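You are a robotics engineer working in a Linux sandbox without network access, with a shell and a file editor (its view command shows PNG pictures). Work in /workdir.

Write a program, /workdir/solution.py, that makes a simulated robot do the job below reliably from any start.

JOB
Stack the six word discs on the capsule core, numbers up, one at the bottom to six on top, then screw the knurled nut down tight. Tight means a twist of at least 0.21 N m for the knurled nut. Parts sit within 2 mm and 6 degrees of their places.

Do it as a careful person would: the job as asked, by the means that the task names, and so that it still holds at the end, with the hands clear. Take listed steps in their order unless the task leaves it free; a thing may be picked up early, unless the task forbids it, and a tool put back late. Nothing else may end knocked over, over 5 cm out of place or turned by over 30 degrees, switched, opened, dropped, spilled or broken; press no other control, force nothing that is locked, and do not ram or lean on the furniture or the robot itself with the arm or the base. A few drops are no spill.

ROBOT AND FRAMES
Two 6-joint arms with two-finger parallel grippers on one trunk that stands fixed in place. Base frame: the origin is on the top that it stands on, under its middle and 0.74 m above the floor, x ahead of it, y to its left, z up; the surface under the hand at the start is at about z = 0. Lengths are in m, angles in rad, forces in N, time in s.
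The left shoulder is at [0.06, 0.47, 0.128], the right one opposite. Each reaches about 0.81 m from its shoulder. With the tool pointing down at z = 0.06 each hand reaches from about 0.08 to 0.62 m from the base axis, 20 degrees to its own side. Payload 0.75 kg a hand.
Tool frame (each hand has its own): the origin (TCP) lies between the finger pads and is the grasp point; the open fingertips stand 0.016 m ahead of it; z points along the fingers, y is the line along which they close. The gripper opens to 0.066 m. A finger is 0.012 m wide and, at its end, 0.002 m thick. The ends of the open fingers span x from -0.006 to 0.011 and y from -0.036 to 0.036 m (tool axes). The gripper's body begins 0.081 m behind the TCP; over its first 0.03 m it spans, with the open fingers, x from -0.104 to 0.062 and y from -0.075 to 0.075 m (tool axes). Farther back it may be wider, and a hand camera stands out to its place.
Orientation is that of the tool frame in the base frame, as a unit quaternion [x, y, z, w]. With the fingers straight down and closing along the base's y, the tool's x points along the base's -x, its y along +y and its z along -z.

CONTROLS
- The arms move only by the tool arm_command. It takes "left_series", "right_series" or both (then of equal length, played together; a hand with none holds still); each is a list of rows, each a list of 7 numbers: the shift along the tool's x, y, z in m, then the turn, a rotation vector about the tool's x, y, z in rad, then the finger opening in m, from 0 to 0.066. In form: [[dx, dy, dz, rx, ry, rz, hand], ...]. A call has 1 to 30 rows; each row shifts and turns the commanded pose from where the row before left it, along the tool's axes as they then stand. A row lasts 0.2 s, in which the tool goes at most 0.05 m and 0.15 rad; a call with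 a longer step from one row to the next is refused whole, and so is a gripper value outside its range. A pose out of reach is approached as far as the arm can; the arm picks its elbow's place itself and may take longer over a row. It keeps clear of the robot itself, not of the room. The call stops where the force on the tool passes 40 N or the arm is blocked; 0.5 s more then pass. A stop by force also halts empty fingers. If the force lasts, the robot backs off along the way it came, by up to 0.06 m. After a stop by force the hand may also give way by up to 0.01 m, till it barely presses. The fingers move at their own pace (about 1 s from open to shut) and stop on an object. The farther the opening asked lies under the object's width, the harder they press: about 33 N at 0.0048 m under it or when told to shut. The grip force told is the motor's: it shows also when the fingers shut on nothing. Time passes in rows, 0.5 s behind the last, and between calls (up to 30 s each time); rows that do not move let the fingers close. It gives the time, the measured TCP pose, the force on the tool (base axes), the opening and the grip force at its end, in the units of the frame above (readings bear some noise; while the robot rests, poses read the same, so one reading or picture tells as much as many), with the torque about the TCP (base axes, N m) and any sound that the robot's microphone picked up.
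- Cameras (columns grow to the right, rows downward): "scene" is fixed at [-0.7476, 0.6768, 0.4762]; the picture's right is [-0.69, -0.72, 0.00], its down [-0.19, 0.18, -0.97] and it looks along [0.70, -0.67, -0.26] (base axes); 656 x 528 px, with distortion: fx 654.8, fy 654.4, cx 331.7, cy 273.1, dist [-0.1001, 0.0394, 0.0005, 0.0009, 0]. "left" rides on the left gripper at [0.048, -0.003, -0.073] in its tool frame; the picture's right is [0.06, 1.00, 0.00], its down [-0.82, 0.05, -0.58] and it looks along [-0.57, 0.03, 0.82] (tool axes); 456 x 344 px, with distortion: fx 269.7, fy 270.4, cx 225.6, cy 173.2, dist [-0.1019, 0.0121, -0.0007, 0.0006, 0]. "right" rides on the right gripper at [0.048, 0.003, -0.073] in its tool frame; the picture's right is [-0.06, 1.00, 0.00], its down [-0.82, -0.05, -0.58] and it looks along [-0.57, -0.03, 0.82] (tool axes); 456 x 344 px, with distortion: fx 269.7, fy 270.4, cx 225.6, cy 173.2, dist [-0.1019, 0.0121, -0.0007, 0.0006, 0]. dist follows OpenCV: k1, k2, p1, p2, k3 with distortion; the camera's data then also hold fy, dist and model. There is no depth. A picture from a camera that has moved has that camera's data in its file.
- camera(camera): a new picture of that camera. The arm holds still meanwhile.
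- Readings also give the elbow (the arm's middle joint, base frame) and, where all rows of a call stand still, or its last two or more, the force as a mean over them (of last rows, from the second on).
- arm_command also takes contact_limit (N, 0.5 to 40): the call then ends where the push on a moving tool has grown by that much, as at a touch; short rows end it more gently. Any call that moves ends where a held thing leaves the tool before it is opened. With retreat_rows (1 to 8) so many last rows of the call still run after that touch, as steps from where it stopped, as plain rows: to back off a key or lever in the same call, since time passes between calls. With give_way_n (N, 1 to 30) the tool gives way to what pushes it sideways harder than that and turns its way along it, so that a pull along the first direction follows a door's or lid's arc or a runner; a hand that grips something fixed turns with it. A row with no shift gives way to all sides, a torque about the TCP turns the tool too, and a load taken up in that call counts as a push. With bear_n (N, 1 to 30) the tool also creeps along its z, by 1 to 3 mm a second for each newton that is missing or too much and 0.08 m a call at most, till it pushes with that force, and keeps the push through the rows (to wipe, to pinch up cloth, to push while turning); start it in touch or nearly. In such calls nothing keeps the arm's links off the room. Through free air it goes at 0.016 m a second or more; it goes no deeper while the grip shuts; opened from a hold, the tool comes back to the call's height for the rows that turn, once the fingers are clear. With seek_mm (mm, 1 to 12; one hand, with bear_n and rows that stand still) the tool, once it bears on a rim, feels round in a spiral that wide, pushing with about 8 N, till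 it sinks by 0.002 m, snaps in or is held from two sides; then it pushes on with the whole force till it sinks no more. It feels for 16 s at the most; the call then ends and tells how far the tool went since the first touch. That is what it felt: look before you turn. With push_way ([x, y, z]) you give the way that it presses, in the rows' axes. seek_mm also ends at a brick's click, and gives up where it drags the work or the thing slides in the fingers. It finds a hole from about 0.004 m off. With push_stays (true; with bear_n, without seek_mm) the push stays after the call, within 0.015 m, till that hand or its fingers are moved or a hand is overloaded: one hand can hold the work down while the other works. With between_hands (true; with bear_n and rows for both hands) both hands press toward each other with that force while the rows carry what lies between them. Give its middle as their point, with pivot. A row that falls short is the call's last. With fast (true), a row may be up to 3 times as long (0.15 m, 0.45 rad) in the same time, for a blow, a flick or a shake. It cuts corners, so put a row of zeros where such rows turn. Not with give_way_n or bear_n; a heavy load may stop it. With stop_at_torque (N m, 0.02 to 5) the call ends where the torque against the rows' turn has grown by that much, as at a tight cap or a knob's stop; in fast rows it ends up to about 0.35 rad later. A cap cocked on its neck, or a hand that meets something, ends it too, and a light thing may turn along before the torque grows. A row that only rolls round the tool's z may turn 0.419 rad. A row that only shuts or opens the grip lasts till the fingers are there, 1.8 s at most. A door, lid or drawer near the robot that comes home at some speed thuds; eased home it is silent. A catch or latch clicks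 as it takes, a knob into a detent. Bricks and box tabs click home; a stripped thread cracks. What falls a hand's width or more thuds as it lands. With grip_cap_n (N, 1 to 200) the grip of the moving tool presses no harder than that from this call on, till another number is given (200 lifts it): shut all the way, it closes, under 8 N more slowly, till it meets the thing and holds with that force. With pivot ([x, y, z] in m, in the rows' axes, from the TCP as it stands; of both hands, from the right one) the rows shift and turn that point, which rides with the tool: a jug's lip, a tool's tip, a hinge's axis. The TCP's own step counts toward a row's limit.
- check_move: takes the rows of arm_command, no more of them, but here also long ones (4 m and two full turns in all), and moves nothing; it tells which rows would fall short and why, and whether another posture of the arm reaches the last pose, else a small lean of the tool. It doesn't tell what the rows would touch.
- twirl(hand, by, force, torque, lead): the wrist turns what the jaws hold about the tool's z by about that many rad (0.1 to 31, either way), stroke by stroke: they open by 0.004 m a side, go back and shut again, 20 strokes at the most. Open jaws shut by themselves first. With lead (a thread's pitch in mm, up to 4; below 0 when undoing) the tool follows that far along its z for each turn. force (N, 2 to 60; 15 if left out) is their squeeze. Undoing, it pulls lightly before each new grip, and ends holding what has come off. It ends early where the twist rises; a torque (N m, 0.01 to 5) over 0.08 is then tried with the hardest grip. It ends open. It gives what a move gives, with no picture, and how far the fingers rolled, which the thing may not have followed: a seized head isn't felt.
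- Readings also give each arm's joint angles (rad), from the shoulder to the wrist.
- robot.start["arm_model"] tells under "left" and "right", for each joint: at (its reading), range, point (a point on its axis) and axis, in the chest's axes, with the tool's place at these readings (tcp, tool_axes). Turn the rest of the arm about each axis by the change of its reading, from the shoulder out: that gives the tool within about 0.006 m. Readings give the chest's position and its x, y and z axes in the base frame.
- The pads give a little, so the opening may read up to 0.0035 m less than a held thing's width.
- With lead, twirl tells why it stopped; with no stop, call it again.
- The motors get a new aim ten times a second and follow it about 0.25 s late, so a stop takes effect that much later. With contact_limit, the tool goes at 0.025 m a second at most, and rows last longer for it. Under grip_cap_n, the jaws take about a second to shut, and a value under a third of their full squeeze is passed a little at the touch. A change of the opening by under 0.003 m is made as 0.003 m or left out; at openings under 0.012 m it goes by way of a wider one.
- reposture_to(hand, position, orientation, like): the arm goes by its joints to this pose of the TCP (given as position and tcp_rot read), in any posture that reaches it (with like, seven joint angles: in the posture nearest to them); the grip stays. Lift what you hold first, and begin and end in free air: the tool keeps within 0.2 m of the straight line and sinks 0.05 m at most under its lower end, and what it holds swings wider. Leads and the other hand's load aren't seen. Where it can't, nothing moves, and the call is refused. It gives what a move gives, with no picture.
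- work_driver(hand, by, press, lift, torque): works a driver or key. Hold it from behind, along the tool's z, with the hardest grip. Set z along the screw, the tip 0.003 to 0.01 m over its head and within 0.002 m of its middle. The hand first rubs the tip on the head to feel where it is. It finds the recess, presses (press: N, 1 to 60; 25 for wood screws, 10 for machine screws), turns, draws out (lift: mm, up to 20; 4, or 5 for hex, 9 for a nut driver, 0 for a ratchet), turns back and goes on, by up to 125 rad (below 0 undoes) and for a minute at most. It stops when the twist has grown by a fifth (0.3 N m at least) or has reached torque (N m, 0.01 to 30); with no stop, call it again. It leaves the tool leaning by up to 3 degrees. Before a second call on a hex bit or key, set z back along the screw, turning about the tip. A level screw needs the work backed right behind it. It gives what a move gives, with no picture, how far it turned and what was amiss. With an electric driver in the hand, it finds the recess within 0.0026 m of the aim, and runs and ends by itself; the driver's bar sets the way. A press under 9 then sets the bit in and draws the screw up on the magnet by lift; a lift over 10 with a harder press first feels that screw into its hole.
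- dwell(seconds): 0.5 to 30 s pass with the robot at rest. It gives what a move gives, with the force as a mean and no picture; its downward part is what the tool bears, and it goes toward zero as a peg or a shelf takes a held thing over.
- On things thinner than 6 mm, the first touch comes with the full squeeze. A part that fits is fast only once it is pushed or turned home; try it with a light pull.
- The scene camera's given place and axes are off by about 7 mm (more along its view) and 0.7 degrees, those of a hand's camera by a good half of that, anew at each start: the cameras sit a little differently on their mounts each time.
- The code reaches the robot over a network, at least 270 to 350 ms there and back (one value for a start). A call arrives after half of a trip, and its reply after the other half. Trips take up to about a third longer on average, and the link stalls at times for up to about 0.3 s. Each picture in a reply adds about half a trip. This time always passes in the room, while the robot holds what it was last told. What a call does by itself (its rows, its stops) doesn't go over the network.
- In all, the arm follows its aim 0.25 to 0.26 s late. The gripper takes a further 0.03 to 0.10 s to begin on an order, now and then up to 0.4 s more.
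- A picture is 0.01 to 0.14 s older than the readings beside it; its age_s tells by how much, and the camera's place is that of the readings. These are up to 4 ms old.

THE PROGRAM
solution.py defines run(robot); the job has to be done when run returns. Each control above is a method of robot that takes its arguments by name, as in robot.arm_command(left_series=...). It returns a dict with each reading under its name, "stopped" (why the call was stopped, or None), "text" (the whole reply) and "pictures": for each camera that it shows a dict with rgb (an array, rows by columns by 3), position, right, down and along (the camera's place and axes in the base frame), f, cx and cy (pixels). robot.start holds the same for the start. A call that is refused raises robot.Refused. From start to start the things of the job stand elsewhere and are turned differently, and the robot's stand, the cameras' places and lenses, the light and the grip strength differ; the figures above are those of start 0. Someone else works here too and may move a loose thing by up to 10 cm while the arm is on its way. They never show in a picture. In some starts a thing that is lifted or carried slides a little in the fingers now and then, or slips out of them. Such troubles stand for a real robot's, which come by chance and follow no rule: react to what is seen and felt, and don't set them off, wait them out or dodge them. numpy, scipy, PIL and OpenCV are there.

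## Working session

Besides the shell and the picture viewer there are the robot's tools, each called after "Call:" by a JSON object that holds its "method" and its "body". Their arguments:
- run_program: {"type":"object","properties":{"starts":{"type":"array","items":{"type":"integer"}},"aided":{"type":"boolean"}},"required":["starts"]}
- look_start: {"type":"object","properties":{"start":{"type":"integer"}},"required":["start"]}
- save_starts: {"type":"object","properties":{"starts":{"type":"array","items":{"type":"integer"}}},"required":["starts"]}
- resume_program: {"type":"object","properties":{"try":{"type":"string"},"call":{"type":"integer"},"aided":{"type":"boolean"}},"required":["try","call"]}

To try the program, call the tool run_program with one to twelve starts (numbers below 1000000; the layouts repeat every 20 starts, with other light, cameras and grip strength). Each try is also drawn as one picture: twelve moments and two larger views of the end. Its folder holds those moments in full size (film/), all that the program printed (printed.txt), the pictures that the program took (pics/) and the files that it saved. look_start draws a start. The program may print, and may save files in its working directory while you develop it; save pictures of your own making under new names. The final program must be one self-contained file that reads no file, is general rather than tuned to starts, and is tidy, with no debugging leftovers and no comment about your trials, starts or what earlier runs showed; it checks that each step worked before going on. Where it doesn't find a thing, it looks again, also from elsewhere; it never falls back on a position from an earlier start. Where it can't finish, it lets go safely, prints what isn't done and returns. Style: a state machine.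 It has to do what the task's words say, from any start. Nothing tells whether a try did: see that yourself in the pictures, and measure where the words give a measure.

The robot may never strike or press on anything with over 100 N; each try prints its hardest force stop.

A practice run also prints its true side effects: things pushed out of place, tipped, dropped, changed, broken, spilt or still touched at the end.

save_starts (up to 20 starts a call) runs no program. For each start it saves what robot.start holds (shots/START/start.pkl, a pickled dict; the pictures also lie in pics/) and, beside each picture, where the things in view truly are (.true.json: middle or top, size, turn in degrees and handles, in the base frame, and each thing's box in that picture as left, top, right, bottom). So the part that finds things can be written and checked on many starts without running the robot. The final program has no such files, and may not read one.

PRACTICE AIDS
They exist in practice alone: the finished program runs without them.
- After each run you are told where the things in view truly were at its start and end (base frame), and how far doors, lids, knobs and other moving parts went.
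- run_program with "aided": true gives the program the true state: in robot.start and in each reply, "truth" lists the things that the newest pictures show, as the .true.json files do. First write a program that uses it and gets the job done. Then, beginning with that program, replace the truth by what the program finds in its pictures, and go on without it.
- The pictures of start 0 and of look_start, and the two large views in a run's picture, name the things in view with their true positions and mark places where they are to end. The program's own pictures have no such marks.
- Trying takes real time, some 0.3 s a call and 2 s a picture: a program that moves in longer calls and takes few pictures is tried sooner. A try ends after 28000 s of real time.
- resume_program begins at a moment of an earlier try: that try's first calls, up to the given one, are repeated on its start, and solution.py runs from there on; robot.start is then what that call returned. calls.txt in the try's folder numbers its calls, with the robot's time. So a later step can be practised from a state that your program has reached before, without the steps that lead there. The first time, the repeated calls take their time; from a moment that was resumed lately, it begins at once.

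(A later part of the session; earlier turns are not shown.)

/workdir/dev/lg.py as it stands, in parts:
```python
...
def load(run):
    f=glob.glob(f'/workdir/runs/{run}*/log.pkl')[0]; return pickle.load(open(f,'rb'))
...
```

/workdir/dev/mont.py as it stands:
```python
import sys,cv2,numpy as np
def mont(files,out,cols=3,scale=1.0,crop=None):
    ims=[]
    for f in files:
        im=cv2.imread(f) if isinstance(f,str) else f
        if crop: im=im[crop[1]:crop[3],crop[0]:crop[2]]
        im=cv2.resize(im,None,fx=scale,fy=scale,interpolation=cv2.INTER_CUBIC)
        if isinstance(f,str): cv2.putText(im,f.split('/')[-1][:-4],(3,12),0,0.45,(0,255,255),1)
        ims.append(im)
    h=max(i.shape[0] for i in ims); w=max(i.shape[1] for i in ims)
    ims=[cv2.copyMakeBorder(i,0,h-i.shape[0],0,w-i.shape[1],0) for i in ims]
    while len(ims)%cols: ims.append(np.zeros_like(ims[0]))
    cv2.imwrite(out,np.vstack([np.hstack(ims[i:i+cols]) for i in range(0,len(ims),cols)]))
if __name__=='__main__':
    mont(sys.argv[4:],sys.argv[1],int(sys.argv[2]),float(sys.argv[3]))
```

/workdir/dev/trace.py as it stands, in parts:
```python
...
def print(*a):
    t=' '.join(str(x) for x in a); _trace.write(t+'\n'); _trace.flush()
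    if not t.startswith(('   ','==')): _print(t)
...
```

```bash
cd /workdir && cat src/40_job.py
```

```text
# ---------------------------------------------------------------- the job

class State(Enum):
    PREPARE = auto()
    FIND_CORE = auto()
    FIND_PART = auto()
    PICK = auto()
    CARRY = auto()
    ALIGN = auto()
    THREAD_DISC = auto()
    SEAT_NUT = auto()
    RUN_DOWN = auto()
    TIGHTEN = auto()
    INSPECT = auto()
    SET_DOWN = auto()
    RECOVER = auto()
    FINISH = auto()
    END = auto()


class Job:
    """The state machine. Each state does its step, checks it and gives the next state."""

    def __init__(self, robot):
        self.robot = robot
        self.arms, self.arm, self.lean = [], None, 0.0
        self.holder, self.viewed = None, None     # the holder's pose; the arm and lean that measured it
        self.sightings, self.hints = [], []       # parts seen so far; places worth a look
        self.refuted = []                         # places where a close look did not find the part
        self.part, self.tries = 1, 0              # the part that is due; failed tries at it
        self.target, self.held = None, None       # its pose where it lies; in the tool frame
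        self.approaches, self.places = 0, []      # its failed approaches; where parts were taken
        self.strokes, self.twists = 0, []         # strokes at the nut; twists that it has taken
        self.tops, self.done = [], False          # the nut's heights at each grip; whether it is tight

    def run(self):
        steps = {
            State.PREPARE: self.prepare,
            State.FIND_CORE: self.find_core,
            State.FIND_PART: self.find_part,
            State.PICK: self.pick,
            State.CARRY: self.carry,
            State.ALIGN: self.align,
            State.THREAD_DISC: self.thread_disc,
            State.SEAT_NUT: self.seat_nut,
            State.RUN_DOWN: self.run_down,
            State.TIGHTEN: self.tighten,
            State.INSPECT: self.inspect,
            State.SET_DOWN: self.set_down,
            State.RECOVER: self.recover,
            State.FINISH: self.finish,
        }
        state = State.PREPARE
        while state is not State.END:
            try:
                state = steps[state]()
            except (Trouble, self.robot.Refused) as trouble:
                print(f"{state.name}, {part_name(self.part)}: {trouble}")
                self.tries += 1
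                state = State.RECOVER if self.tries < MOST_TRIES else State.FINISH

    # ------------------------------------------------------------ finding things

    def prepare(self):
        """Draw both hands back from the leaflet and to their sides, where they overlook the table."""
        self.arms = self.arms or [Arm(self.robot, side) for side in ("left", "right")]
        for arm in self.arms:
            self.arm = arm
            x, y, z = arm.pose.position
            arm.go(Pose(np.array([min(x, PARKING[0]), y, max(z, PARKING[2])]), arm.pose.axes))
            arm.park()
        return State.FIND_CORE

    def find_core(self):
        pictures = [arm.look() for arm in self.arms]
        fits = [find_holder(picture) for picture in pictures]
        for arm, position in self.sweep():
            if any(fits):
                break
            fits = [find_holder(self.look_from(arm, position))]
        if not any(fits):
            raise Trouble("the core's holder is nowhere to be seen")
        self.holder = max(filter(None, fits), key=lambda fit: fit.support * fit.visible).pose
        for picture in pictures:
            self.note(picture)
        return State.FIND_PART

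    def find_part(self):
        """Look about until two views agree on where the part lies, then choose the arm for it."""
        sweep, followed = self.sweep(), []
        while (sighting := self.confirmed_sighting()) is None:
            hints = self.hints + [seen.pose.position for seen in reversed(self.sightings) if seen.part == self.part]
            hints = [hint for hint in hints if all(flat_distance(hint, other) > 0.03 for other in followed)]
            if hints and len(followed) < 6:
                followed.append(hints[0])
                views = self.views_of(hints[0])
            elif sweep:
                views = [sweep.pop(0)]
            else:
                self.refuted = []
                raise Trouble("it is nowhere to be seen")
            for arm, position in views:
                self.note(self.look_from(arm, position))
        self.target, self.hints = sighting.pose, []
        for _ in range(2):
            leans = {arm: self.lean_for(arm) for arm in self.arms}
            self.use(min(self.arms, key=lambda arm: leans[arm] - 0.05 * (arm is self.arm)))
            self.lean = leans[self.arm]
            if self.viewed != (self.arm, self.lean):
                self.note(self.view_core())
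        return State.PICK

    def sweep(self):
        """Viewpoints that together cover the table, as pairs of an arm and a position."""
        return [(arm, np.array([0.22, y * arm.outward, 0.2]))
                for arm in sorted(self.arms, key=lambda arm: arm is not self.arm)
                for y in np.linspace(0.03, 0.48, 6)]

    def views_of(self, point):
        """Two viewpoints that look inward onto a place, short of where the leaflet may stand."""
        arm = self.arm if point[1] * self.arm.outward > -0.03 else self.arms[int(point[1] < 0)]
        x, y = np.clip(point[0], 0.18, 0.26), min(point[1] * arm.outward, 0.44)
        return [(arm, np.array([x, (y + aside) * arm.outward, 0.17])) for aside in (0.07, 0.0)]

    def look_from(self, arm, position):
        self.use(arm)
        arm.travel(Pose(position, arm.stance()))
        return arm.look()

    def use(self, arm):
        if arm is not self.arm:
            self.arm.park()
            self.arm = arm

    def behind_core(self, picture):
        """The pixels taken by the fingers, by the core and what is on it, and by the holder's bolts."""
        solids = [prism(0.018, 0.012, CORE_TIP)] + [ring(0.008, 0.006, 12, y) for y in (-BOLT_PLACE, BOLT_PLACE)]
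        return picture.fingers | picture.mask([self.holder.place(solid) for solid in solids], 2)

    def note(self, picture):
        found = [seen for seen in find_parts(picture, self.behind_core(picture))
                 if flat_distance(seen.pose.position, self.holder.position) > 0.02]
        self.sightings += found
        return found

    def confirmed_sighting(self):
        """The latest sighting of the part that a view from elsewhere bears out, or None."""
        sightings = [seen for seen in self.sightings if seen.part == self.part
                     and sum(flat_distance(seen.pose.position, place) < 0.03 for place in self.refuted) < 2]
        for seen in reversed(sightings):
            if any(np.linalg.norm(other.eye - seen.eye) > 0.05
                   and np.linalg.norm(other.pose.position - seen.pose.position) < 0.025 for other in sightings):
                return seen
        return None

    def forget(self, place):
        self.sightings = [seen for seen in self.sightings
                          if seen.part != self.part or flat_distance(seen.pose.position, place) > 0.04]
        self.hints.append(place)

    def lean_for(self, arm):
        """The least lean of the tool with which this arm reaches both the part and the core."""
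        places = (self.target.position + UP * 0.03, self.holder.position * [1, 1, 0] + UP * 0.075)
        for lean in np.arange(0, MOST_LEAN, 0.04):
            if all(arm.chain.stretch(Pose(place, arm.stance(lean))) < EASY_STRETCH for place in places):
                return float(lean)
        return MOST_LEAN

    def view_core(self):
        """Look at the core from above and measure its holder afresh; gives the picture."""
        arm = self.arm
        for aside, height in np.roll([(0.03, 0.11), (0.0, 0.14), (0.05, 0.13)], -self.tries, axis=0):
            arm.travel(Pose(self.holder.position * [1, 1, 0] + [0, aside * arm.outward, height], arm.stance(self.lean)))
            picture = arm.look()
            fit = find_holder(picture, self.stack_top() + part_height(self.part), self.holder)
            if fit:
                self.holder, self.viewed = arm.level(fit.pose), (arm, self.lean)
                picture.camera, picture.tool = arm.pose.carry(arm.mount), arm.pose
                return picture
        raise Trouble("the core's holder does not show from above")

    def track_holder(self, picture, cover, search):
        """Refit the holder, of which the stack and this solid hide some."""
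        fit = fit_holder(picture, self.holder, self.stack_top(), [cover], 0.0005, search)
        if fit.support < 0.42:
            raise Trouble("the core's holder does not show clearly")
        self.holder = Pose(fit.pose.position, self.holder.axes)

    def stack_top(self):
        """The height on which the part that is due will rest."""
        return CORE_SEAT + DISC_THICKNESS * (self.part - 1)

    # ------------------------------------------------------------ fetching a part

    def pick(self):
        arm, hold = self.arm, NUT_HOLD if self.part == NUT else POST_HOLD

        def grasp(height=0.0):
            stance = arm.stance(self.lean)
            return Pose(self.target.position + UP * height - stance @ hold, stance)

        arm.opening = PICK_OPENING
        arm.travel(grasp(0.07 - self.target.position[2]))
        self.recognise(arm.look())
        self.lean = max(self.lean, self.lean_for(arm))
        if self.part != NUT and self.target.position[2] < self.holder.position[2] + 0.011:
            hold = TABLE_HOLD
        arm.go(grasp(0.035), grasp(FINGERTIP - hold[2] + 0.006), pace=0.012)
        self.track_target(arm.look(), 0.008)
        if flat_distance(arm.pose.position, grasp().position) > 0.01:
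            raise Trouble("the hand does not get over it")
        arm.go(grasp(), pace=0.006)
        arm.settle(grasp().position, 0.0012, 0.0015)
        self.track_target(arm.look(), 0.004)
        arm.settle(grasp().position, 0.0012, 0.0015)
        if flat_distance(arm.pose.position, grasp().position) > 0.004:
            raise Trouble("the fingers do not come to rest around it")
        arm.grip(0.0, grip_cap_n=FULL_SQUEEZE)
        self.forget(self.target.position)
        if not self.gripping():
            raise Trouble(f"the fingers shut to {arm.gap * 1000:.0f} mm")
        self.held = arm.pose.relative(self.target)
        self.places.append(self.target.position)
        self.track_held(arm.look())
        return State.CARRY

    def recognise(self, picture):
        """Make sure from close by that the target is the part that is due, with its number up."""
        expected = self.target.position
        self.forget(expected)
        found = self.note(picture) + [identify(picture, expected, self.behind_core(picture), 0.015, LEAST_SUPPORT)]
        for seen in found:
            if seen and seen.part == self.part and flat_distance(seen.pose.position, expected) < 0.035:
                if self.part != NUT and not seen.printed:
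                    raise Trouble("it shows no number")
                self.target = seen.pose
                return
        self.refuted.append(expected)
        raise Trouble("it does not show where it was seen before")

    def track_target(self, picture, search):
        fit = fit_part(picture, self.part, self.target, picture.fingers, search, search, 0.05)
        if fit.support < LEAST_SUPPORT:
            raise Trouble("it does not show under the fingers")
        self.target = fit.pose

    def track_held(self, picture):
        """Measure how the part lies in the fingers; gives the solid that it fills."""
        fit = fit_held(picture, self.part, self.arm.pose.carry(self.held))
        if not self.gripping() or fit.support < LEAST_SUPPORT:
            raise Trouble("it does not show between the fingers")
        self.held = self.arm.pose.relative(fit.pose)
        return fit.pose.place(part_solid(self.part))

    def gripping(self):
        return self.arm.opening == 0 and -0.0045 < self.arm.gap - 2 * part_radius(self.part) < 0.002

    def carrying(self, underside):
        """The tool's pose that holds the part level, with the middle of its underside at this place."""
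        stance = self.arm.stance(self.lean)
        axes = swing_onto(stance @ self.held.axes[:, 2], UP) @ stance
        return Pose(underside + UP * part_height(self.part) - axes @ self.held.position, axes)

    def aim(self):
        """Where the part's underside is to meet the core's tip; each failed approach tries farther aside."""
        offset = DISC_OFFSET * [1, self.arm.outward, 1] * (self.part != NUT)
        aside = turn(UP * 2.4 * self.approaches) @ [0.00015 * self.approaches, 0, 0]
        return self.holder.place(UP * CORE_TIP) + offset + aside

    def over_tip(self, height):
        return self.carrying(self.aim() + UP * height)

    def off_tip(self):
        """The way from the core's tip to the middle of the held part's underside."""
        return self.arm.pose.carry(self.held).place(-UP * part_height(self.part)) - self.aim()

    def placeable(self):
        """Whether the hand can hold the part level over the core; for the nut, with the tool upright."""
        hover = self.over_tip(0.01)
        return (slant(-hover.axes) < (0.06 if self.part == NUT else MOST_LEAN + 0.1)
                and self.arm.chain.stretch(hover) < LONGEST_STRETCH)

    def measure(self, search):
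        """Measure the held part and the core's holder in one picture."""
        picture = self.arm.look()
        self.track_holder(picture, self.track_held(picture), search)

    def carry(self):
        self.approaches = 0
        if self.placeable():
            self.arm.travel(self.over_tip(0.026))
            self.measure(0.015)
        return State.ALIGN if self.placeable() else State.SET_DOWN

    def align(self):
        """Bring the part level to just above the tip, and see there how it lies to it."""
        self.arm.go(self.over_tip(0.022), self.over_tip(0.015), pace=0.008)
        for height in (0.013, 0.009) if self.part == NUT else (0.011, 0.006):
            self.lower_over_tip(height)
            self.measure(0.008)
        if np.linalg.norm(self.off_tip()[:2]) > 0.003:
            return self.realign("the hand does not keep it over the core")
        if slant(self.arm.pose.carry(self.held).axes) > 0.07:
            return self.realign("it hangs askew in the fingers")
        return State.SEAT_NUT if self.part == NUT else State.THREAD_DISC

    def realign(self, reason):
        self.approaches += 1
        if self.approaches >= MOST_APPROACHES or not self.placeable():
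            raise Trouble(reason)
        return State.ALIGN

    def lower_over_tip(self, height):
        """Steer the part down until it is at this height over the tip, or touches."""
        slack, guided = (0.0012, 0.002) if self.part == NUT else (0.0007, -0.0015)
        for count in range(40):
            miss = self.off_tip()
            if miss[2] < height or self.arm.force[2] > (TOUCH_FORCE if miss[2] < 0.0025 else PRESSING_FORCE):
                return
            entered = miss[2] < guided
            centred = np.hypot(miss[0], miss[1]) < slack + 0.15 * max(miss[2], 0) + 0.0001 * max(count - 15, 0)
            step = 0.0007 if -0.0015 < miss[2] < 0.002 else 0.0017
            self.arm.nudge(-miss * [1, 1, 0] * (not entered) - UP * step * (entered or centred))
        raise Trouble("the hand does not come to rest over the core")

    def thread_disc(self):
        """Slide the disc down the core and let go as low as the fingertips allow."""
        arm = self.arm
        self.lower_over_tip(-0.004)
        self.measure(0.004)
        miss = self.off_tip()
        if miss[2] > -0.003 or np.linalg.norm(miss[:2]) > 0.006 or slant(arm.pose.carry(self.held).axes) > 0.2:
            return self.realign("it catches on the core's tip")
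        arm.nudge(UP * min(self.stack_top() + 0.006 - CORE_TIP, miss[2]) - miss, 3)
        self.release()
        return State.INSPECT

    def release(self):
        self.held = None
        self.arm.grip(WIDE_OPEN)

    def set_down(self):
        """Lay the part on a free piece of the table, to take it anew."""
        self.tries += 1
        self.lay_down()
        return State.FIND_PART if self.tries < MOST_TRIES else State.FINISH

    def lay_down(self):
        arm, core = self.arm, self.holder.position
        taken = [core] + self.places + [seen.pose.position for seen in self.sightings]
        spots = [np.array([x, y, core[2]]) for x in np.arange(0.12, 0.21, 0.02) for y in np.arange(-0.34, 0.35, 0.02)]
        for hand, lean in ((arm, self.lean), (self.arms[int(core[1] < 0)], 0.0)):
            spots = [spot for spot in spots
                     if hand.chain.stretch(Pose(spot + UP * 0.03, hand.stance(lean))) < EASY_STRETCH - 0.01]
        spot = max(spots, key=lambda spot: min(0.08, *(flat_distance(spot, other) for other in taken))
                   - 0.01 * flat_distance(spot, core))
        arm.travel(self.carrying(spot + UP * 0.02))
        arm.go(self.carrying(spot + UP * 0.004), pace=0.006)
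        arm.settle(self.carrying(spot).position, 0.01, 0.001)
        self.release()
        self.hints = [spot]

    # ------------------------------------------------------------ the nut

    def seat_nut(self):
        """Set the nut on the core's tip and start its thread.

        The core is loose in its socket and would come up with the nut, so the nut is not lifted again.
        """
        self.strokes, self.twists = 0, []
        try:
            for approach in range(MOST_APPROACHES):
                self.lower_over_tip(-0.003)
                self.measure(0.003)
                miss = self.off_tip() * [1, 1, 0]
                if np.linalg.norm(miss) < 0.002 + 0.0003 * approach:
                    return self.stroke()
                self.arm.nudge(UP * 0.001 - miss)
            raise Trouble("it does not sit on the core's tip")
        finally:
            self.held = None

    def stroke(self):
        """Turn the nut as far as the wrist goes, pressing on it while the thread starts."""
        self.strokes += 1
        press = {"bear_n": 3} if self.strokes <= 2 else {}
        stop = self.arm.roll(WRIST_SWING - self.arm.angles[5], 0.3, stop_at_torque=SEATING_TWIST,
                             grip_cap_n=LIGHT_SQUEEZE, **press)
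        return State.TIGHTEN if stop else State.RUN_DOWN

    def run_down(self):
        if self.strokes >= MOST_STROKES:
            self.strokes = 0
            raise Trouble("it turns on without seating")
        self.regrip_nut(LIGHT_SQUEEZE)
        return self.stroke()

    def tighten(self):
        """Turn in small steps with the hardest grip, until the twist is there or the fingers wander.

        On the knurl the fingers slip and catch by turns, so a weak grip needs a longer way.
        """
        arm = self.arm
        self.regrip_nut(FULL_SQUEEZE)
        start, readings, twist = arm.pose.position, [0.0], 0.0
        while len(readings) < 30 and twist < AIMED_TWIST and flat_distance(arm.pose.position, start) < 0.0025:
            stop = arm.roll(0.03, rest=2)
            readings.append(arm.moment[2] - WRIST_FRICTION)
            twist = max(twist, np.mean(readings[-2:]))
            if stop:
                break
        if twist < SEATING_TWIST:
            return State.RUN_DOWN
        self.twists.append(twist)
        if len(self.twists) % 4 and (len(self.twists) < 2 or max(self.twists) < AIMED_TWIST):
            return State.TIGHTEN
        self.release()
        return State.INSPECT

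    def regrip_nut(self, squeeze):
        """Open, swing the wrist back, centre the fingers on the nut by sight and shut them."""
        arm, place = self.arm, self.arm.pose.position
        arm.grip(WIDE_OPEN)
        arm.settle(place, 0.005, 0.005)
        stop = arm.roll(-WRIST_SWING - arm.angles[5])
        if stop:
            raise Trouble(stop)
        nut = self.nut_on_core(arm.look())
        if nut is None:
            raise Trouble("it does not show on the core")
        self.tops.append(nut.position[2] - self.holder.position[2])
        goal = np.r_[(nut.position - arm.pose.axes[:, 0] * 0.001)[:2], self.holder.position[2] + SCREWING_HEIGHT]
        if not (arm.settle(goal, 0.0012, 0.002) or arm.settle(goal, 0.002, 0.003)):
            raise Trouble("the fingers do not come to rest around it")
        arm.grip(0.0, grip_cap_n=squeeze)
        if not self.gripping():
            raise Trouble(f"the fingers shut to {arm.gap * 1000:.0f} mm")

    def nut_on_core(self, picture):
        """The pose of the nut's top if the picture shows it on the core, else None."""
        top = self.holder.place(UP * (NUT_STARTED + NUT_SEATED) / 2)
        fit = fit_part(picture, NUT, upright(top), picture.fingers, 0.007, 0.008)
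        if fit.support < LEAST_SUPPORT or read_face(picture, fit.pose, picture.fingers)[1]:
            return None
        self.track_holder(picture, fit.pose.place(prism(DISC_RADIUS, -0.02, 0.0)), 0.005)
        return fit.pose

    # ------------------------------------------------------------ checks and troubles

    def inspect(self):
        """See what is on top of the core, and go on from there."""
        picture = self.view_core()
        if self.part == NUT:
            return self.inspect_nut(picture)
        top = self.holder.place(UP * (self.stack_top() + DISC_THICKNESS))
        fit = fit_part(picture, self.part, upright(top), picture.fingers, 0.004, 0.012, 0.05)
        colour, printed = read_face(picture, fit.pose, picture.fingers)
        if fit.support > LEAST_SUPPORT and printed and (disc_by_colour(colour) or GREY_DISC) == self.part:
            if fit.pose.position[2] > top[2] + 0.008:
                raise Trouble("it hangs high on the core")
            self.part, self.tries, self.hints, self.refuted = self.part + 1, 0, [], []
        else:
            self.note(picture)
        return State.FIND_PART

    def inspect_nut(self, picture):
        nut = self.nut_on_core(picture)
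        if nut is None:
            self.note(picture)
            return State.FIND_PART
        self.done = max(self.twists, default=0.0) >= TIGHT_TWIST and min(self.tops[-3:]) < NUT_STARTED - 0.0025
        self.tries += 1
        if self.tries >= MOST_TRIES or (self.done and max(self.twists) > TIGHT_TWIST + 0.03):
            return State.FINISH
        place = self.holder.place(UP * SCREWING_HEIGHT)
        self.arm.go(Pose(place + UP * 0.035, self.arm.stance()), Pose(place, self.arm.stance()), pace=0.01)
        return State.RUN_DOWN

    def recover(self):
        """Keep a part that is still in the fingers; otherwise let go and take stock."""
        if self.holder is None:
            return State.PREPARE
        if self.held is not None and self.gripping():
            return State.CARRY if self.tries % 3 else State.SET_DOWN
        self.release()
        self.hints.insert(0, self.arm.pose.position)
        return State.INSPECT

    def finish(self):
        """Let go of everything, draw the hand clear and tell what is left undone."""
        try:
            if self.held is not None and self.gripping():
                self.lay_down()
            if self.arm:
                self.release()
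                self.arm.park()
        except (Trouble, self.robot.Refused) as trouble:
            print(f"The hand could not be drawn clear: {trouble}")
        if self.done:
            print(f"Done: six discs are stacked and the nut has taken a twist of about {max(self.twists):.2f} N m.")
        else:
            left = [f"stacking disc {disc}" for disc in range(self.part, NUT)] + ["screwing the knurled nut down tight"]
            print("Not done:", ", ".join(left))
        return State.END


def run(robot):
    Job(robot).run()
```

```bash
cd /workdir && ls dev && cat dev/build.py && cat dev/lib.py && cat dev/ed.py && cat dev/mkres.py && cat dev/p13.py && cat dev/p12.py && cat dev/w3.py && cat dev/sum.sh && ls
```

```text
a1.py
a2.py
a3.py
a4.py
a5.py
a6.py
a7.py
base.py
build.py
c1.py
c2.py
c3.py
c4.py
c5.py
c6.py
c7.py
ed.py
f1.py
f2.py
f3.py
f4.py
f5.py
f6.py
f7.py
faces.pkl
g1.py
g2.py
h2.py
h3.py
h4.py
hold4.pkl
k1.py
k2.py
k3.py
k4.py
k5.py
k6.py
kin.py
lay.py
lg.py
lib.py
m.png
m1.png
m2.png
mkres.py
mont.py
n1.py
n2.py
n3.py
p1.py
p10.py
p11.py
p12.py
p13.py
p2.py
p3.py
p4.py
p5.py
p6.py
p7.py
p8.py
p9.py
pnp4.pkl
q1.py
q2.py
q3.py
q4.py
r1.py
res.py
rows.pkl
s1.py
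s2.py
s3.py
s4.py
sc0.png
sc12.png
sc16.png
sc4.png
sc8.png
seat.py
shots.py
spots.pkl
sum.sh
t1.py
t2.py
t3.py
t4.py
tail.py
trace.py
v1.py
v2.py
vis.py
w1.pkl
w1.py
w10.py
w2.py
w3.pkl
w3.py
w4.py
w5.py
w6.py
w7.py
w8.py
w9.pkl
w9.py
import sys,glob
# usage: build.py [final | extra dev files...]
parts=sorted(glob.glob('/workdir/src/*.py'))
s=''.join(open(p).read() for p in parts)
if sys.argv[1:]!=['final']:
    for f in ['dev/trace.py']+sys.argv[1:]+['dev/tail.py']: s+='\n\n'+open('/workdir/'+f).read()
open('/workdir/solution.py','w').write(s)
exec(open('/workdir/dev/lg.py').read().split("if __name__")[0])
def pics(run):
    """pictures with the state, part and last known holder"""
    part=st=holder=None
    for x in load(run):
        if x[0]=='state': st,part=x[1],x[2]; holder=x[4] and Pose(*x[4])
        if x[0]=='look':
            p=Picture(x[2],Pose(*x[3][0]),Pose(*x[3][1]),x[4]); p.side=x[1]; p.truth=x[5]; p.call=x[6]; p.run=run; p.state=st; p.part=part; p.holder=holder; yield p
def held_sets(run):
    cur=None; out=[]
    for p in pics(run):
        if 0.02<p.gap<0.032:
            if p.state=='PICK': cur=(p.part,p,[]); out.append(cur)
            elif cur: cur[2].append(p)
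    return out
def zoom(p,pos,pts=None,k=4,w=60,label=''):
    px=p.project(pos); M=np.array([[k,0,w*k-k*px[0]],[0,k,w*k-k*px[1]]]); im=cv2.warpAffine(bgr(p,' '),M,(int(2*w*k),int(2*w*k)),flags=cv2.INTER_CUBIC)
    if pts is not None:
        for u,v in p.project(pts)@M[:,:2].T+M[:,2]: cv2.circle(im,(int(round(u)),int(round(v))),1,(0,0,255),-1)
    cv2.putText(im,'%s %d %s'%(p.run[4:],p.call,label),(2,12),0,.45,(0,255,255),1); return im
def sub(p,pairs):
    s=open('/workdir/'+p).read()
    for a,b in pairs:
        assert s.count(a)==1,(p,s.count(a),a)
        s=s.replace(a,b)
    open('/workdir/'+p,'w').write(s)
def span(p,a,b,new):
    s=open('/workdir/'+p).read(); i=s.index(a); j=s.index(b,i) if b else len(s)
    open('/workdir/'+p,'w').write(s[:i]+new+s[j:])
# usage: mkres.py RUN CALL  -> dev/res.py with the state needed to resume
import sys,pickle,numpy as np
from scipy.spatial.transform import Rotation
run,call=sys.argv[1],int(sys.argv[2])
L=pickle.load(open(f'/workdir/runs/{run}/log.pkl','rb'))
st=L[0][1]
hold=[x for x in L if x[0]=='state' and x[3]<=call and x[4]][-1]
out=f"MODEL={st['arm_model']!r}\nHOLDER=({hold[4][0].tolist()},{hold[4][1].tolist()})\nPART={hold[2]}\nMOUNT={{}}; TILT={{}}\n"
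last=st; got={}
for x in L:
    if x[0] in('arm_command','reposture_to','dwell'): last=x[2]
    if x[0]=='look' and x[-1]<=call: got[x[1]]=(x,last)
for s,(l,r) in got.items():
    (cp,ca),(tp,ta)=l[3]
    out+=f"MOUNT['{s}']=({((cp-tp)@ta).tolist()},{(ta.T@ca).tolist()})\nTILT['{s}']={(ta@Rotation.from_quat(r[s+'_tcp_rot']).as_matrix().T).tolist()}\n"
out+='''
def resumed(robot,side='right'):
    robot.start=dict(robot.start); robot.start.setdefault('arm_model',MODEL); robot.start.setdefault('chest position',[0,0,.128])
    j=Job(robot); j.arms=[Arm(robot,s) for s in('left','right')]
    for a in j.arms:
        a.mount=Pose(*map(np.array,MOUNT[a.side])); a.mounts=[a.mount.position]*3; a.tilt=proper(np.array(TILT[a.side]))
        if a.gap<0.04: a.opening=0.0
    j.arm=j.arms[side=='right']; j.holder=Pose(*map(np.array,HOLDER)); j.part=PART
    return j
'''
open('/workdir/dev/res.py','w').write(out)
def run(robot):
    j=resumed(robot); a=j.arm; VERBOSE[0]=False
    def where(tag):
        a.look(); print(tag,'t',LAST['time'],mm(a.pose.position),a.force,truth())
    where('start')
    r=robot.arm_command(right_series=[[0.]*7]*2,bear_n=4,seek_mm=3); a.read(r); a.forget_command()
    print({k:v for k,v in r.items() if not k.startswith(('left_','right_','chest')) and k not in('text','pictures','truth')}); where('seek')
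    print(a.roll(WRIST_SWING - a.angles[5], 0.3, stop_at_torque=SEATING_TWIST, grip_cap_n=LIGHT_SQUEEZE, bear_n=3)); where('rolled')
    for d in([0,0,2],)*4+([0,0,-2],)*4:
        a.nudge(np.array(d)/1000); where(str(d))
PLAN={}
_play=Arm.play
def play(self,rows,**o):
    j=LAST.get('job')
    if j and LAST.get('carry') and j.part in PLAN and self.opening==0 and len(rows)>3:
        k=max(1,int(round(len(rows)*PLAN.pop(j.part))))
        _play(self,rows[:k],**o)
        _play(self,[[0.]*6+[0.04]]); _play(self,[[0.]*6+[0.]]); self.forget_command()
        print('DROP of',j.part,'at',mm(self.pose.position),'call',CALLS[0])
        return 'the held thing left the tool'
    return _play(self,rows,**o)
Arm.play=play
_carry=Job.carry
def carry(self):
    LAST['job']=self; LAST['carry']=True
    try: return _carry(self)
    finally: LAST['carry']=False
Job.carry=carry
_run0=run
def run(robot):
    rng=np.random.default_rng(int(abs(robot.start['left_position'][1])*1e4))
    for p in range(1,8): PLAN[p]=float(rng.choice([.3,.4,.5,.6,.7,.8,1.]))
    print('PLAN',PLAN)
    _run0(robot)
exec(open('/workdir/dev/lib.py').read())
import os
from multiprocessing import Pool
def seed(picture,pose,top,search=.005):
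    middle, eye = pose.place(UP * top), picture.camera.position
    sight = fit_part(picture, GREY_DISC, Pose(middle, pose.axes), picture.fingers, search, 0.003).pose.position - eye
    pivot = pose.place(UP * 0.008)
    swing = swing_onto(pose.axes[:, 2], unit(eye + sight * (middle - eye)[2] / sight[2] - pivot))
    return Pose(pivot + swing @ (pose.position - pivot), swing @ pose.axes)
def one(run):
    L=load(run); out=[]; last=L[0][1]; st=None; holder=None
    for x in L:
        if x[0] in('arm_command',): last=x[2]
        if x[0]=='state': st,part=x[1],x[2]; holder=x[4] and Pose(*x[4])
        if x[0]!='look' or holder is None: continue
        p=Picture(x[2],Pose(*x[3][0]),Pose(*x[3][1]),x[4]); R=Rotation.from_quat(last[x[1]+'_tcp_rot']).as_matrix()
        n=part-1; row=dict(run=run,call=x[6],st=st,part=part,side=x[1])
        if st in('INSPECT','FIND_PART') and 0.1<p.tool.position[2]<0.12 and flat_distance(p.tool.position,holder.position)<0.06:
            if st=='INSPECT': n=min(part,6)
            if n==0 or (st=='INSPECT' and part==7): continue
            top=CORE_SEAT+n*DISC_THICKNESS
            f=find_holder(p,top+.003,holder)
            if not f: continue
            M={'old':f}
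            g=f
            for _ in range(6): g=fit_holder(p,g.pose,top,[],(.05,.05,.1),0)
            M['conv']=g
            s=seed(p,f.pose,top); s=seed(p,fit_holder(p,s,top,[],(.0005,.0005,.1),0).pose,top,.002); M['seed']=Fit(s,0,0)
            M['rim']=fit_stack(p,f.pose,top,[],.005)
            for k in(.01,.02,.04): M['s%g'%k]=fit_holder(p,s,top,[],(k,k,.1),0)
            row.update(n=n,M={k:np.degrees((R@p.tool.axes.T@m.pose.axes[:,2])[:2]) for k,m in M.items()},S={k:m.support for k,m in M.items()}); out.append(row)
    return out
if __name__=='__main__':
    runs=[os.path.basename(d) for a in sys.argv[1:] for d in sorted(glob.glob(f'/workdir/runs/{a}*'))]
    with Pool() as P: R=sum(P.map(one,runs),[])
    pickle.dump(R,open('/workdir/dev/w3.pkl','wb'))
    np.set_printoptions(precision=2)
    for k in R[0]['M']:
        d=[]
        for run in runs:
            for side in('left','right'):
                X=np.array([r['M'][k] for r in R if r['run']==run and r['side']==side])
                if len(X)>3: d+=list((X-X.mean(0))*np.sqrt(len(X)/(len(X)-1)))
        print(k,len(d),np.std(d,0),'support %.3f'%np.mean([r['S'][k] for r in R]))
    np.set_printoptions(precision=1)
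    for r in R:
        if r['part']==7 and np.abs(r['M']['old']-r['M']['seed']).max()>.8: print(r['run'][9:],r['side'][0],*('%s %s'%(k,v) for k,v in r['M'].items()))
for d in runs/$1*; do echo "--- $d $(grep -c 'LEARN.*False' $d/trace.txt) touches; $(grep twists $d/trace.txt | tail -1 | sed 's/.*twists//') $(grep 'grip 0 gap' $d/trace.txt | tail -1 | awk '{print $7}') N"; grep -v "^   \|^==\|^Done" $d/trace.txt | cut -c1-150;  grep "^==" $d/trace.txt | awk '{printf "%s%s ", substr($2,1,4), $4}' | sed -E 's/FIND([1-6]) PICK[1-6] CARR[1-6] ALIG[1-6] THRE[1-6] INSP[1-6] /ok\1 /g; s/(RUN_7 )+/RUN+ /g'; echo; done
dev
pics
runs
shots
solution.py
src
src_v1
start0
```

```bash
cd /workdir && ls runs | sed 's/_start.*//' | uniq -c | tr '\n' ' '; ls runs | grep -E "^02[5-9]|^03"; ls runs/025*/ | head -30; for d in runs/025*; do echo == $d; grep -h "DROP\|PLAN" $d/printed.txt | cut -c1-150; tail -5 $d/printed.txt | cut -c1-250; done
```

```text
      1 002       1 003       1 004       4 005       2 006       1 007       1 008       1 009       1 010       1 011       1 012       1 013       1 014       1 015       1 016       1 017       4 018       4 019       1 020       6 021       1 022       6 023       6 024       4 025       8 026      12 027       1 028       1 029 025_start60
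025_start62
025_start63
025_start64
026_start100
026_start101
026_start102
026_start103
026_start104
026_start105
026_start106
026_start107
027_start108
027_start109
027_start110
027_start111
027_start112
027_start113
027_start114
027_start115
027_start116
027_start117
027_start118
027_start119
028_start114
029_start116
runs/025_start60/:
calls.txt
film
film.png
log.pkl
pics
printed.txt
solution.py
trace.txt

runs/025_start62/:
calls.txt
film
film.png
log.pkl
pics
printed.txt
solution.py
trace.txt

runs/025_start63/:
calls.txt
film
film.png
log.pkl
pics
printed.txt
solution.py
trace.txt

== runs/025_start60
PLAN {1: 0.8, 2: 0.6, 3: 0.8, 4: 1.0, 5: 1.0, 6: 0.6, 7: 0.3}
DROP of 1 at [ 177.7 -141.9   92.2] call 30
DROP of 2 at [183.6 -68.4  91.4] call 85
DROP of 3 at [168.3 -77.   93.5] call 143
DROP of 4 at [ 181.  -147.4   91. ] call 265
FIND_PART, disc 4: it is nowhere to be seen
== FINISH part 4 [703] t 1230.4 cpu 154
   [704] grip 66 gap 65.9 force 0.1 at [218.9 480.6 198.6]
   [705] l -> [240. 380. 220.] err [ 0.1 -4.2 -0.8] [ 0.1 -0.6  0.2] F [-3.3  1.5 -2.9] gap 65.9
Not done: stacking disc 4, stacking disc 5, stacking disc 6, screwing the knurled nut down tight
== runs/025_start62
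PLAN {1: 0.4, 2: 0.5, 3: 0.8, 4: 0.3, 5: 0.7, 6: 0.8, 7: 0.8}
DROP of 1 at [125.7 150.9  90.2] call 28
DROP of 2 at [152.7 126.3  92.5] call 82
DROP of 3 at [159.6  72.1  86.8] call 142
DROP of 4 at [153.9 246.3  89.1] call 202
DROP of 5 at [171.1  18.2  91.8] call 256
DROP of 6 at [176.1   6.2  87.9] call 315
FIND_PART, disc 6: it is nowhere to be seen
== FINISH part 6 [775] t 1387.7 cpu 200
   [776] grip 66 gap 65.9 force 0.0 at [ 221.3 -476.4  198.8]
   [777] r -> [ 240. -380.  220.] err [ 2.2 -2.2  1.4] [-0.7 -0.6 -0.1] F [-2.6 -1.  -2.4] gap 65.9
Not done: stacking disc 6, screwing the knurled nut down tight
== runs/025_start63
PLAN {1: 0.3, 2: 1.0, 3: 0.6, 4: 0.5, 5: 0.4, 6: 1.0, 7: 0.7}
DROP of 1 at [226.1 236.7  92.6] call 26
DROP of 2 at [236.9  45.4  85.3] call 80
PICK, disc 2: it shows no number
== FINISH part 2 [129] t 199.9 cpu 26
   [130] grip 66 gap 65.6 force 0.1 at [276.1  72.1  78.2]
   [131] l -> [240. 380. 220.] err [-2.3  2.5  0.4] [ 0.1  0.  -0.2] F [ 4.  -1.8  0.1] gap 65.6
Not done: stacking disc 2, stacking disc 3, stacking disc 4, stacking disc 5, stacking disc 6, screwing the knurled nut down tight
== runs/025_start64
PLAN {1: 0.7, 2: 1.0, 3: 0.8, 4: 0.5, 5: 0.3, 6: 0.3, 7: 0.5}
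DROP of 1 at [272.1 -55.4  94.4] call 27
DROP of 2 at [291.7 -98.9  84.3] call 84
PICK, disc 2: it shows no number
== FINISH part 2 [133] t 223.3 cpu 32
   [134] grip 66 gap 65.5 force 0.0 at [334.6 -82.4  77.4]
   [135] r -> [ 240. -380.  220.] err [-3.   0.4  1.6] [ 0.5 -0.1 -0. ] F [2.6 2.4 1.4] gap 65.5
Not done: stacking disc 2, stacking disc 3, stacking disc 4, stacking disc 5, stacking disc 6, screwing the knurled nut down tight
```

View /workdir/start0/pics/000_scene.png

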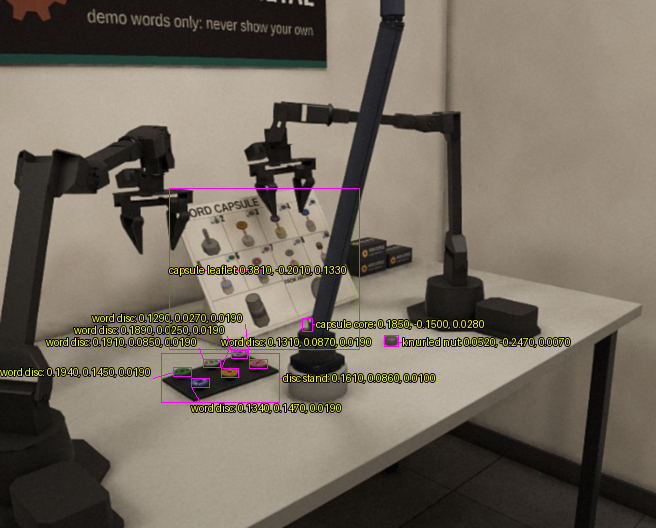

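```bash
cd /workdir && cat dev/trace.py dev/tail.py dev/lg.py; python - <<'E'
import pickle,json
s=pickle.load(open('shots/0/start.pkl','rb'))
print(json.dumps(s['arm_model']['left']))
E
```

```text
import pickle, traceback, time as _time
np.set_printoptions(precision=1, suppress=True, linewidth=220)
LOG=[]; CALLS=[0]; TRUTH={}; VERBOSE=[True]; LAST={}
_print=print; _trace=open('trace.txt','w')
def print(*a):
    t=' '.join(str(x) for x in a); _trace.write(t+'\n'); _trace.flush()
    if not t.startswith(('   ','==')): _print(t)
def mm(v): return np.round(np.asarray(v)*1000,1)
def deg(R): return np.round(np.degrees(turn_vector(R)),1)
class Spy:
    def __init__(s,robot): s._r=robot; s.start=robot.start; s.Refused=robot.Refused; LOG.append(('start',robot.start)); TRUTH['now']=robot.start.get('truth')
    def __getattr__(s,name):
        f=getattr(s._r,name)
        def call(**k):
            r=f(**k); CALLS[0]+=1; LAST['time']=r.get('time',LAST.get('time'))
            if name=='camera': TRUTH['now']=r.get('truth'); LAST['pic']=r['pictures']
            else: LOG.append((name,k,r,CALLS[0]))
            if r.get('stopped') or name not in('camera','arm_command') or any(w in r['text'] for w in('sound','heard','reach')):
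                print('   !![%d] %s:'%(CALLS[0],name),r.get('stopped'),{a:b for a,b in r.items() if not a.startswith(('left_','right_','chest','stopped')) and a not in('text','pictures','truth') and 'joints allow' not in a})
            return r
        return call

_look=Arm.look
def look(self):
    p=_look(self); p.call=CALLS[0]
    LOG.append(('look',self.side,LAST['pic'][self.side],[(q.position,q.axes) for q in(p.camera,p.tool)],p.gap,TRUTH['now'],CALLS[0]))
    return p
Arm.look=look
_glide=Arm.glide
def glide(self,goals,pace,**o):
    s=_glide(self,goals,pace,**o); g=goals[-1]
    if VERBOSE[0]: print('   [%d] %s -> %s err %s %s F %s gap %.1f'%(CALLS[0],self.side[0],mm(g.position),mm(self.pose.position-g.position),deg(self.pose.axes@g.axes.T),self.force,self.gap*1000))
    return s
Arm.glide=glide
def show(tag,f,frame=None):
    p=f.pose if frame is None else frame.relative(f.pose)
    print('   [%d] %s s%.2f v%.2f %s axis %s'%(CALLS[0],tag,f.support,f.visible,mm(p.position),np.round(np.degrees(p.axes[:2,2]),1)))
def pp(p): return '%s ax %s'%(mm(p.position),np.round(np.degrees(p.axes[:2,2]),1))
def truth():
    return ' | '.join('%s %s y%.0f t%s'%(t['name'].split()[1][:4],(np.array(t['centre'])*1000).round().astype(int),t['yaw'],t['tilt']) for t in TRUTH['now'] or [] if t['name'] in('knurled nut','capsule core') or (t['name']=='word disc' and t['centre'][2]>0.0365))
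def hook(cls,name,before=None,after=None):
    f=getattr(cls,name)
    def g(self,*a,**k):
        if before: before(self,*a)
        r=f(self,*a,**k)
        if after: after(self,r,*a)
        return r
    setattr(cls,name,g)
def spyfn(name):
    f=globals()[name]
    def g(*a,**k):
        r=f(*a,**k); LAST[name]=r; LAST[name+' args']=a; return r
    globals()[name]=g
for _n in('fit_part','fit_held','fit_holder','find_holder','read_face','fit_fingers'): spyfn(_n)
def say(s): print('   [%d] %s'%(CALLS[0],s))
def sv(f): return 's%.2f v%.2f'%(f.support,f.visible)
for _s in State:
    if hasattr(Job,_s.name.lower()):
        hook(Job,_s.name.lower(),before=lambda j,_n=_s.name: (print('== %s part %d [%d] t %s cpu %.0f'%(_n,j.part,CALLS[0],LAST.get('time'),_time.process_time())),LOG.append(('state',_n,j.part,CALLS[0],j.holder and (j.holder.position,j.holder.axes)))))
hook(Arm,'calibrate',after=lambda a,r,p: say('%s mount %s n%d'%(a.side,mm(a.mount.position),len(a.mounts))))
hook(Arm,'settle',after=lambda a,r,p,*_: say('settle %s miss %s F %s'%(r,mm(a.pose.position-p),a.force)))
hook(Arm,'grip',after=lambda a,r,o: say('grip %.0f gap %.1f force %s at %s'%(o*1000,a.gap*1000,[x for x in LOG if x[0]=='arm_command'][-1][2][a.side+'_grasp_force'],mm(a.pose.position))))
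hook(Arm,'roll',after=lambda a,r,*_: say('roll q7 %.3f lead %.3f at %s F %s M %s'%(a.angles[5],a.command[5]-a.angles[5],mm(a.pose.position),a.force,np.round(a.moment*100))))
hook(Job,'thread_disc',after=lambda j,r: say('LEARN [0 0 0] %s -> aim [0 0 0]'%(r==State.INSPECT)))
hook(Job,'note',after=lambda j,r,p: say('note '+' '.join('%d%s%s'%(s.part,'' if s.printed or s.part==NUT else '?',mm(s.pose.position).round().astype(int)) for s in r)))
hook(Job,'realign',before=lambda j,r: say('realign '+r))
hook(Job,'pick',before=lambda j: say('arm %s lean %.2f target %s'%(j.arm.side,j.lean,mm(j.target.position))))
hook(Job,'view_core',after=lambda j,r: say('holder %s %s tilt %s'%(sv(LAST['find_holder']),pp(LAST['find_holder'].pose),deg(j.arm.tilt))))
hook(Job,'recognise',after=lambda j,r,p: say('recognised '+pp(j.target)))
hook(Job,'track_target',after=lambda j,r,*a: say('target %s %s tool %s'%(sv(LAST['fit_part']),pp(j.target),pp(j.arm.pose.relative(j.target)))))
hook(Job,'track_held',after=lambda j,r,*a: say('held %s %s'%(sv(LAST['fit_held']),pp(j.held))))
hook(Job,'track_holder',after=lambda j,r,*a: say('holder %s %s'%(sv(LAST['fit_holder']),pp(j.holder))))
hook(Job,'off_tip',after=lambda j,r: say('    e %s F %s'%(mm(r),j.arm.force)))
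hook(Job,'nut_on_core',after=lambda j,r,p: say('nut %s printed %s in holder %s  %s'%(sv(LAST['fit_part']),LAST['read_face'][1],r and mm(r.position-j.holder.position),truth())))
hook(Job,'inspect',after=lambda j,r: say('inspected %s top %s %s'%(sv(LAST['fit_part']),mm(LAST['fit_part'].pose.position-j.holder.position),LAST['read_face'][1])))
hook(Job,'tighten',after=lambda j,r: say('twists %s'%np.round(np.array(j.twists)*100)))
_run=run
def run(robot):
    try: _run(Spy(robot))
    except Exception: print(traceback.format_exc())
    pickle.dump(LOG,open('log.pkl','wb'))
import sys,pickle,glob,time; sys.path.insert(0,'/workdir/dev')
exec(''.join(open(f).read() for f in sorted(glob.glob('/workdir/src/*.py'))))
from mont import mont
np.set_printoptions(precision=1,suppress=True,linewidth=220)
def mm(v): return np.round(np.asarray(v)*1000,1)
def load(run):
    f=glob.glob(f'/workdir/runs/{run}*/log.pkl')[0]; return pickle.load(open(f,'rb'))
def looks(run):
    for x in load(run):
        if x[0]=='look':
            p=Picture(x[2],Pose(*x[3][0]),Pose(*x[3][1]),x[4]); p.side=x[1]; p.truth=x[5]; p.call=x[6]; p.extra=x[7] if len(x)>7 else None; yield p
def bgr(p,label=None):
    im=np.ascontiguousarray(p.image[:,:,::-1]).astype(np.uint8); cv2.putText(im,label or f'{p.call} {p.side}',(3,12),0,0.45,(0,255,255),1); return im
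def dots(im,p,pts,col=(0,0,255),s=1):
    for u,v in p.project(pts): cv2.circle(im,(int(round((u+.5)*s-.5)),int(round((v+.5)*s-.5))),0 if s<2 else 1,col,-1)
if __name__=='__main__':
    want=[int(a) for a in sys.argv[2:]]
    ims=[bgr(p) for p in looks(sys.argv[1]) if p.call in want]
    mont(ims,'/workdir/dev/m.png',min(4,len(ims)),1)
{"at": [0.93288, 0.42167, 0.0, 1.00636, 0.0007, 1.73084, 0.92729], "range": [[-3.05433, 3.05433], [-1.81514, 1.22173], [0.0, 0.0], [0.03491, 3.10669], [-3.05433, 3.05433], [-1.8326, 2.19911], [-3.05433, 3.05433]], "point": [[0.06, 0.47, -0.048], [0.06, 0.47, 0.0], [0.06, 0.47, 0.0], [0.1655, 0.3277, 0.2494], [0.2833, 0.1687, 0.2779], [0.3423, 0.0892, 0.2921], [0.3412, 0.0906, 0.1874]], "axis": [[0.0, 0.0, -1.0], [0.8034, 0.5955, 0.0], [0.0, 0.0, 0.0], [0.8034, 0.5955, 0.0], [-0.5894, 0.7952, -0.1423], [0.8034, 0.5954, -0.0007], [0.0108, -0.0134, 0.9999]], "slides": [false, false, false, false, false, false, false], "tcp": [0.3402, 0.0918, 0.0924], "tool_axes": [[-0.9999, 0.0049, 0.01], [0.005, 0.9999, 0.0133], [-0.01, 0.0134, -0.9999]]}
```

```bash
cd /workdir && cat dev/seat.py && python dev/seat.py 026 027 2>&1 | tail -30
```

```text
import glob,re,sys
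for f in sorted(sum((glob.glob(f'/workdir/runs/{a}*/trace.txt') for a in sys.argv[1:]),[])):
    L=open(f).read().split('\n')
    for i,l in enumerate(L):
        if l.startswith('== SEAT_NUT'):
            j=i+1
            while not L[j].startswith('=='): j+=1
            B=L[i:j]
            es=[k for k,x in enumerate(B) if '  e [' in x]
            held=[k for k,x in enumerate(B) if ' held ' in x]
            if not held: continue
            pre=[x for x in L[i-6:i] if ' held ' in x][-1]
            g=lambda x: re.sub(r'\s+',' ',x.split('] ',1)[1]).strip()
            nut=next((x for x in L[j:j+12] if ' nut s' in x),'] ?')
            roll=next((x for x in B if 'roll q7' in x),'] at [?] F')
            print(f.split('/')[-2][9:].ljust(4),len(held),'|',g(B[held[0]-1]).ljust(44),'|',g(B[es[-1]]).split('F')[0].ljust(20),'|',re.sub(r'\s+',' ',re.search(r'\[[^]]*\]',g(pre)).group(0)).ljust(16),re.sub(r'\s+',' ',re.search(r'\[[^]]*\]',g(B[held[-1]])).group(0)).ljust(16),'|',g(nut).split('holder')[-1])
100  1 | e [-0.4 -0.4 -0.2] F [-0.2 1.7 7.7]          | e [-0.1 -0.1 -0. ]   | [ 2.9 -0.3 5.6]  [ 2.9 -0.1 5.6]  |  [-0.5 -0.4 60.8]
101  4 | e [0.1 0.3 5.9] F [ 3. 3.8 14.4]             | e [-0.4 -2.7 -5.2]   | [5.2 0.2 1.2]    [12.3 3. 10.8]   |  None
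101  1 | e [-0.9 0.8 -0.7] F [1.5 1.5 7. ]            | e [-0.5 0.2 -0.6]    | [ 1.1 -0.3 2.5]  [ 1.2 -0.3 2.5]  |  [-1.3 -0.3 59.3]
102  1 | e [0.1 0.2 0.6] F [1.8 0.5 7.7]              | e [-0.4 0.3 1. ]     | [2.3 0.3 6.4]    [ 2.5 -0.2 5.9]  |  [ 0.8 0.1 60.2]
103  1 | e [0.2 1.8 1.7] F [ 4.2 12.5 7.3]            | e [0.5 1.2 2. ]      | [1.7 0.1 2.7]    [2. 0.2 2.5]     |  [-0.1 -1.1 60.9]
104  1 | e [-0.1 0.1 -0.2] F [0.8 3.5 7.2]            | e [ 0.1 -0.1 0.2]    | [1.6 0. 5.1]     [1.8 0. 4.8]     |  [ 0. -0.8 61. ]
105  1 | e [-0.1 -0.4 -2.3] F [-0.2 0.8 6.3]          | e [-0.7 -0.5 -1.8]   | [ 1.3 -0.1 6. ]  [1.3 0. 5.6]     |  [-0.2 -0.9 60.1]
106  1 | e [ 0.5 -0.6 -0.3] F [ 0.7 -0.2 8.6]         | e [ 0.6 0.1 -1.1]    | [ 2.1 -0.3 6.1]  [ 1.8 -0.2 7.6]  |  [ 0.6 -1.3 61.6]
107  1 | e [ 0.5 -0.6 -0.5] F [-0.1 -0.1 6.4]         | e [ 0.7 0. -0.8]     | [ 0.3 -0.4 6.1]  [-0.3 -0.3 7.1]  |  [ 0.7 -0.5 60.8]
108  1 | e [ 0.3 1.2 -1.2] F [1.3 3.4 9.9]            | e [ 0.3 0.4 -0.9]    | [ 2. -0.2 5.7]   [ 1.8 -0.2 5.6]  |  [ 1.2 1.7 61. ]
109  1 | e [-0.7 -0.5 0.3] F [3.7 6.3 6.8]            | e [-0.7 -0.4 0.4]    | [ 3. -0.1 6.5]   [3. 0. 6.6]      |  [-0.1 0.1 62.3]
110  1 | e [-0.2 -0. 1.1] F [0.3 1.3 6.2]             | e [-0.3 0.7 0.8]     | [ 1.2 -0.3 2.8]  [ 0.9 -0.3 3.1]  |  [ 1. -1.2 60.8]
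111  1 | e [-0.1 -0.2 -0.5] F [0.7 0.9 6.8]           | e [-0.2 -0.6 0.9]    | [ 1.6 -0.4 2.9]  [ 2.1 -0.2 1.6]  |  [-1.6 -1. 60.2]
112  1 | e [-1.1 -0.5 1.1] F [-2.5 -2.8 8.1]          | e [ 0.3 1. -1.4]     | [1.7 0.3 1.1]    [ 0.5 -0.6 3.5]  |  [-0.3 -0.5 62.1]
113  1 | e [0. 0.8 1.8] F [-1.6 4.1 6.6]              | e [-0.2 0. 0.5]      | [1.8 0.2 3.4]    [ 1.1 -0. 5. ]   |  [-0.8 0.2 59.8]
114  1 | e [-0. 0.9 1.2] F [-0.8 -2.1 6.7]            | e [-0.2 0.7 1.8]     | [ 2.4 -0.1 2. ]  [2.6 0.1 1.8]    |  None
115  1 | e [-0.2 0.3 -0.5] F [-1.4 -0.4 9.6]          | e [ 0.5 1.3 -1.4]    | [2.3 0.6 7.1]    [1.6 0.2 8.3]    |  [ 0.5 1.2 61.5]
116  1 | e [ 0. 0.7 -0.3] F [1.9 3.9 9.3]             | e [ 1.2 -0.8 3.1]    | [1.5 0.4 1.7]    [ 3. -0.1 -1.7]  |  None
116  2 | e [ 0.9 -0.5 0.4] F [ 4.9 -9.1 7.8]          | e [0.5 1. 0.7]       | [6.3 0. 4.4]     [ 6.2 -0. 4.2]   |  [ 0.5 -0.5 61.8]
117  1 | e [-0.2 0.4 -1.3] F [0.7 2.2 7.1]            | e [-0.1 0.8 -1.4]    | [1.1 0.1 9. ]    [ 1.2 -0.1 9. ]  |  [ 0.1 -1.6 59.9]
118  1 | e [-0.4 -0.6 -0.1] F [ 0.5 -0.1 7.7]         | e [-0.3 0.6 -2.3]    | [ 1.6 -0.2 6.3]  [ 0.7 -0.1 8.4]  |  [ 1. -0.7 61.5]
119  1 | e [-0.6 0.9 -0.4] F [1.9 4.1 7.4]            | e [-0.3 -0.1 1.1]    | [1.2 0.3 5.7]    [1.8 0.2 4.5]    |  [-0.7 1.1 61.1]
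```

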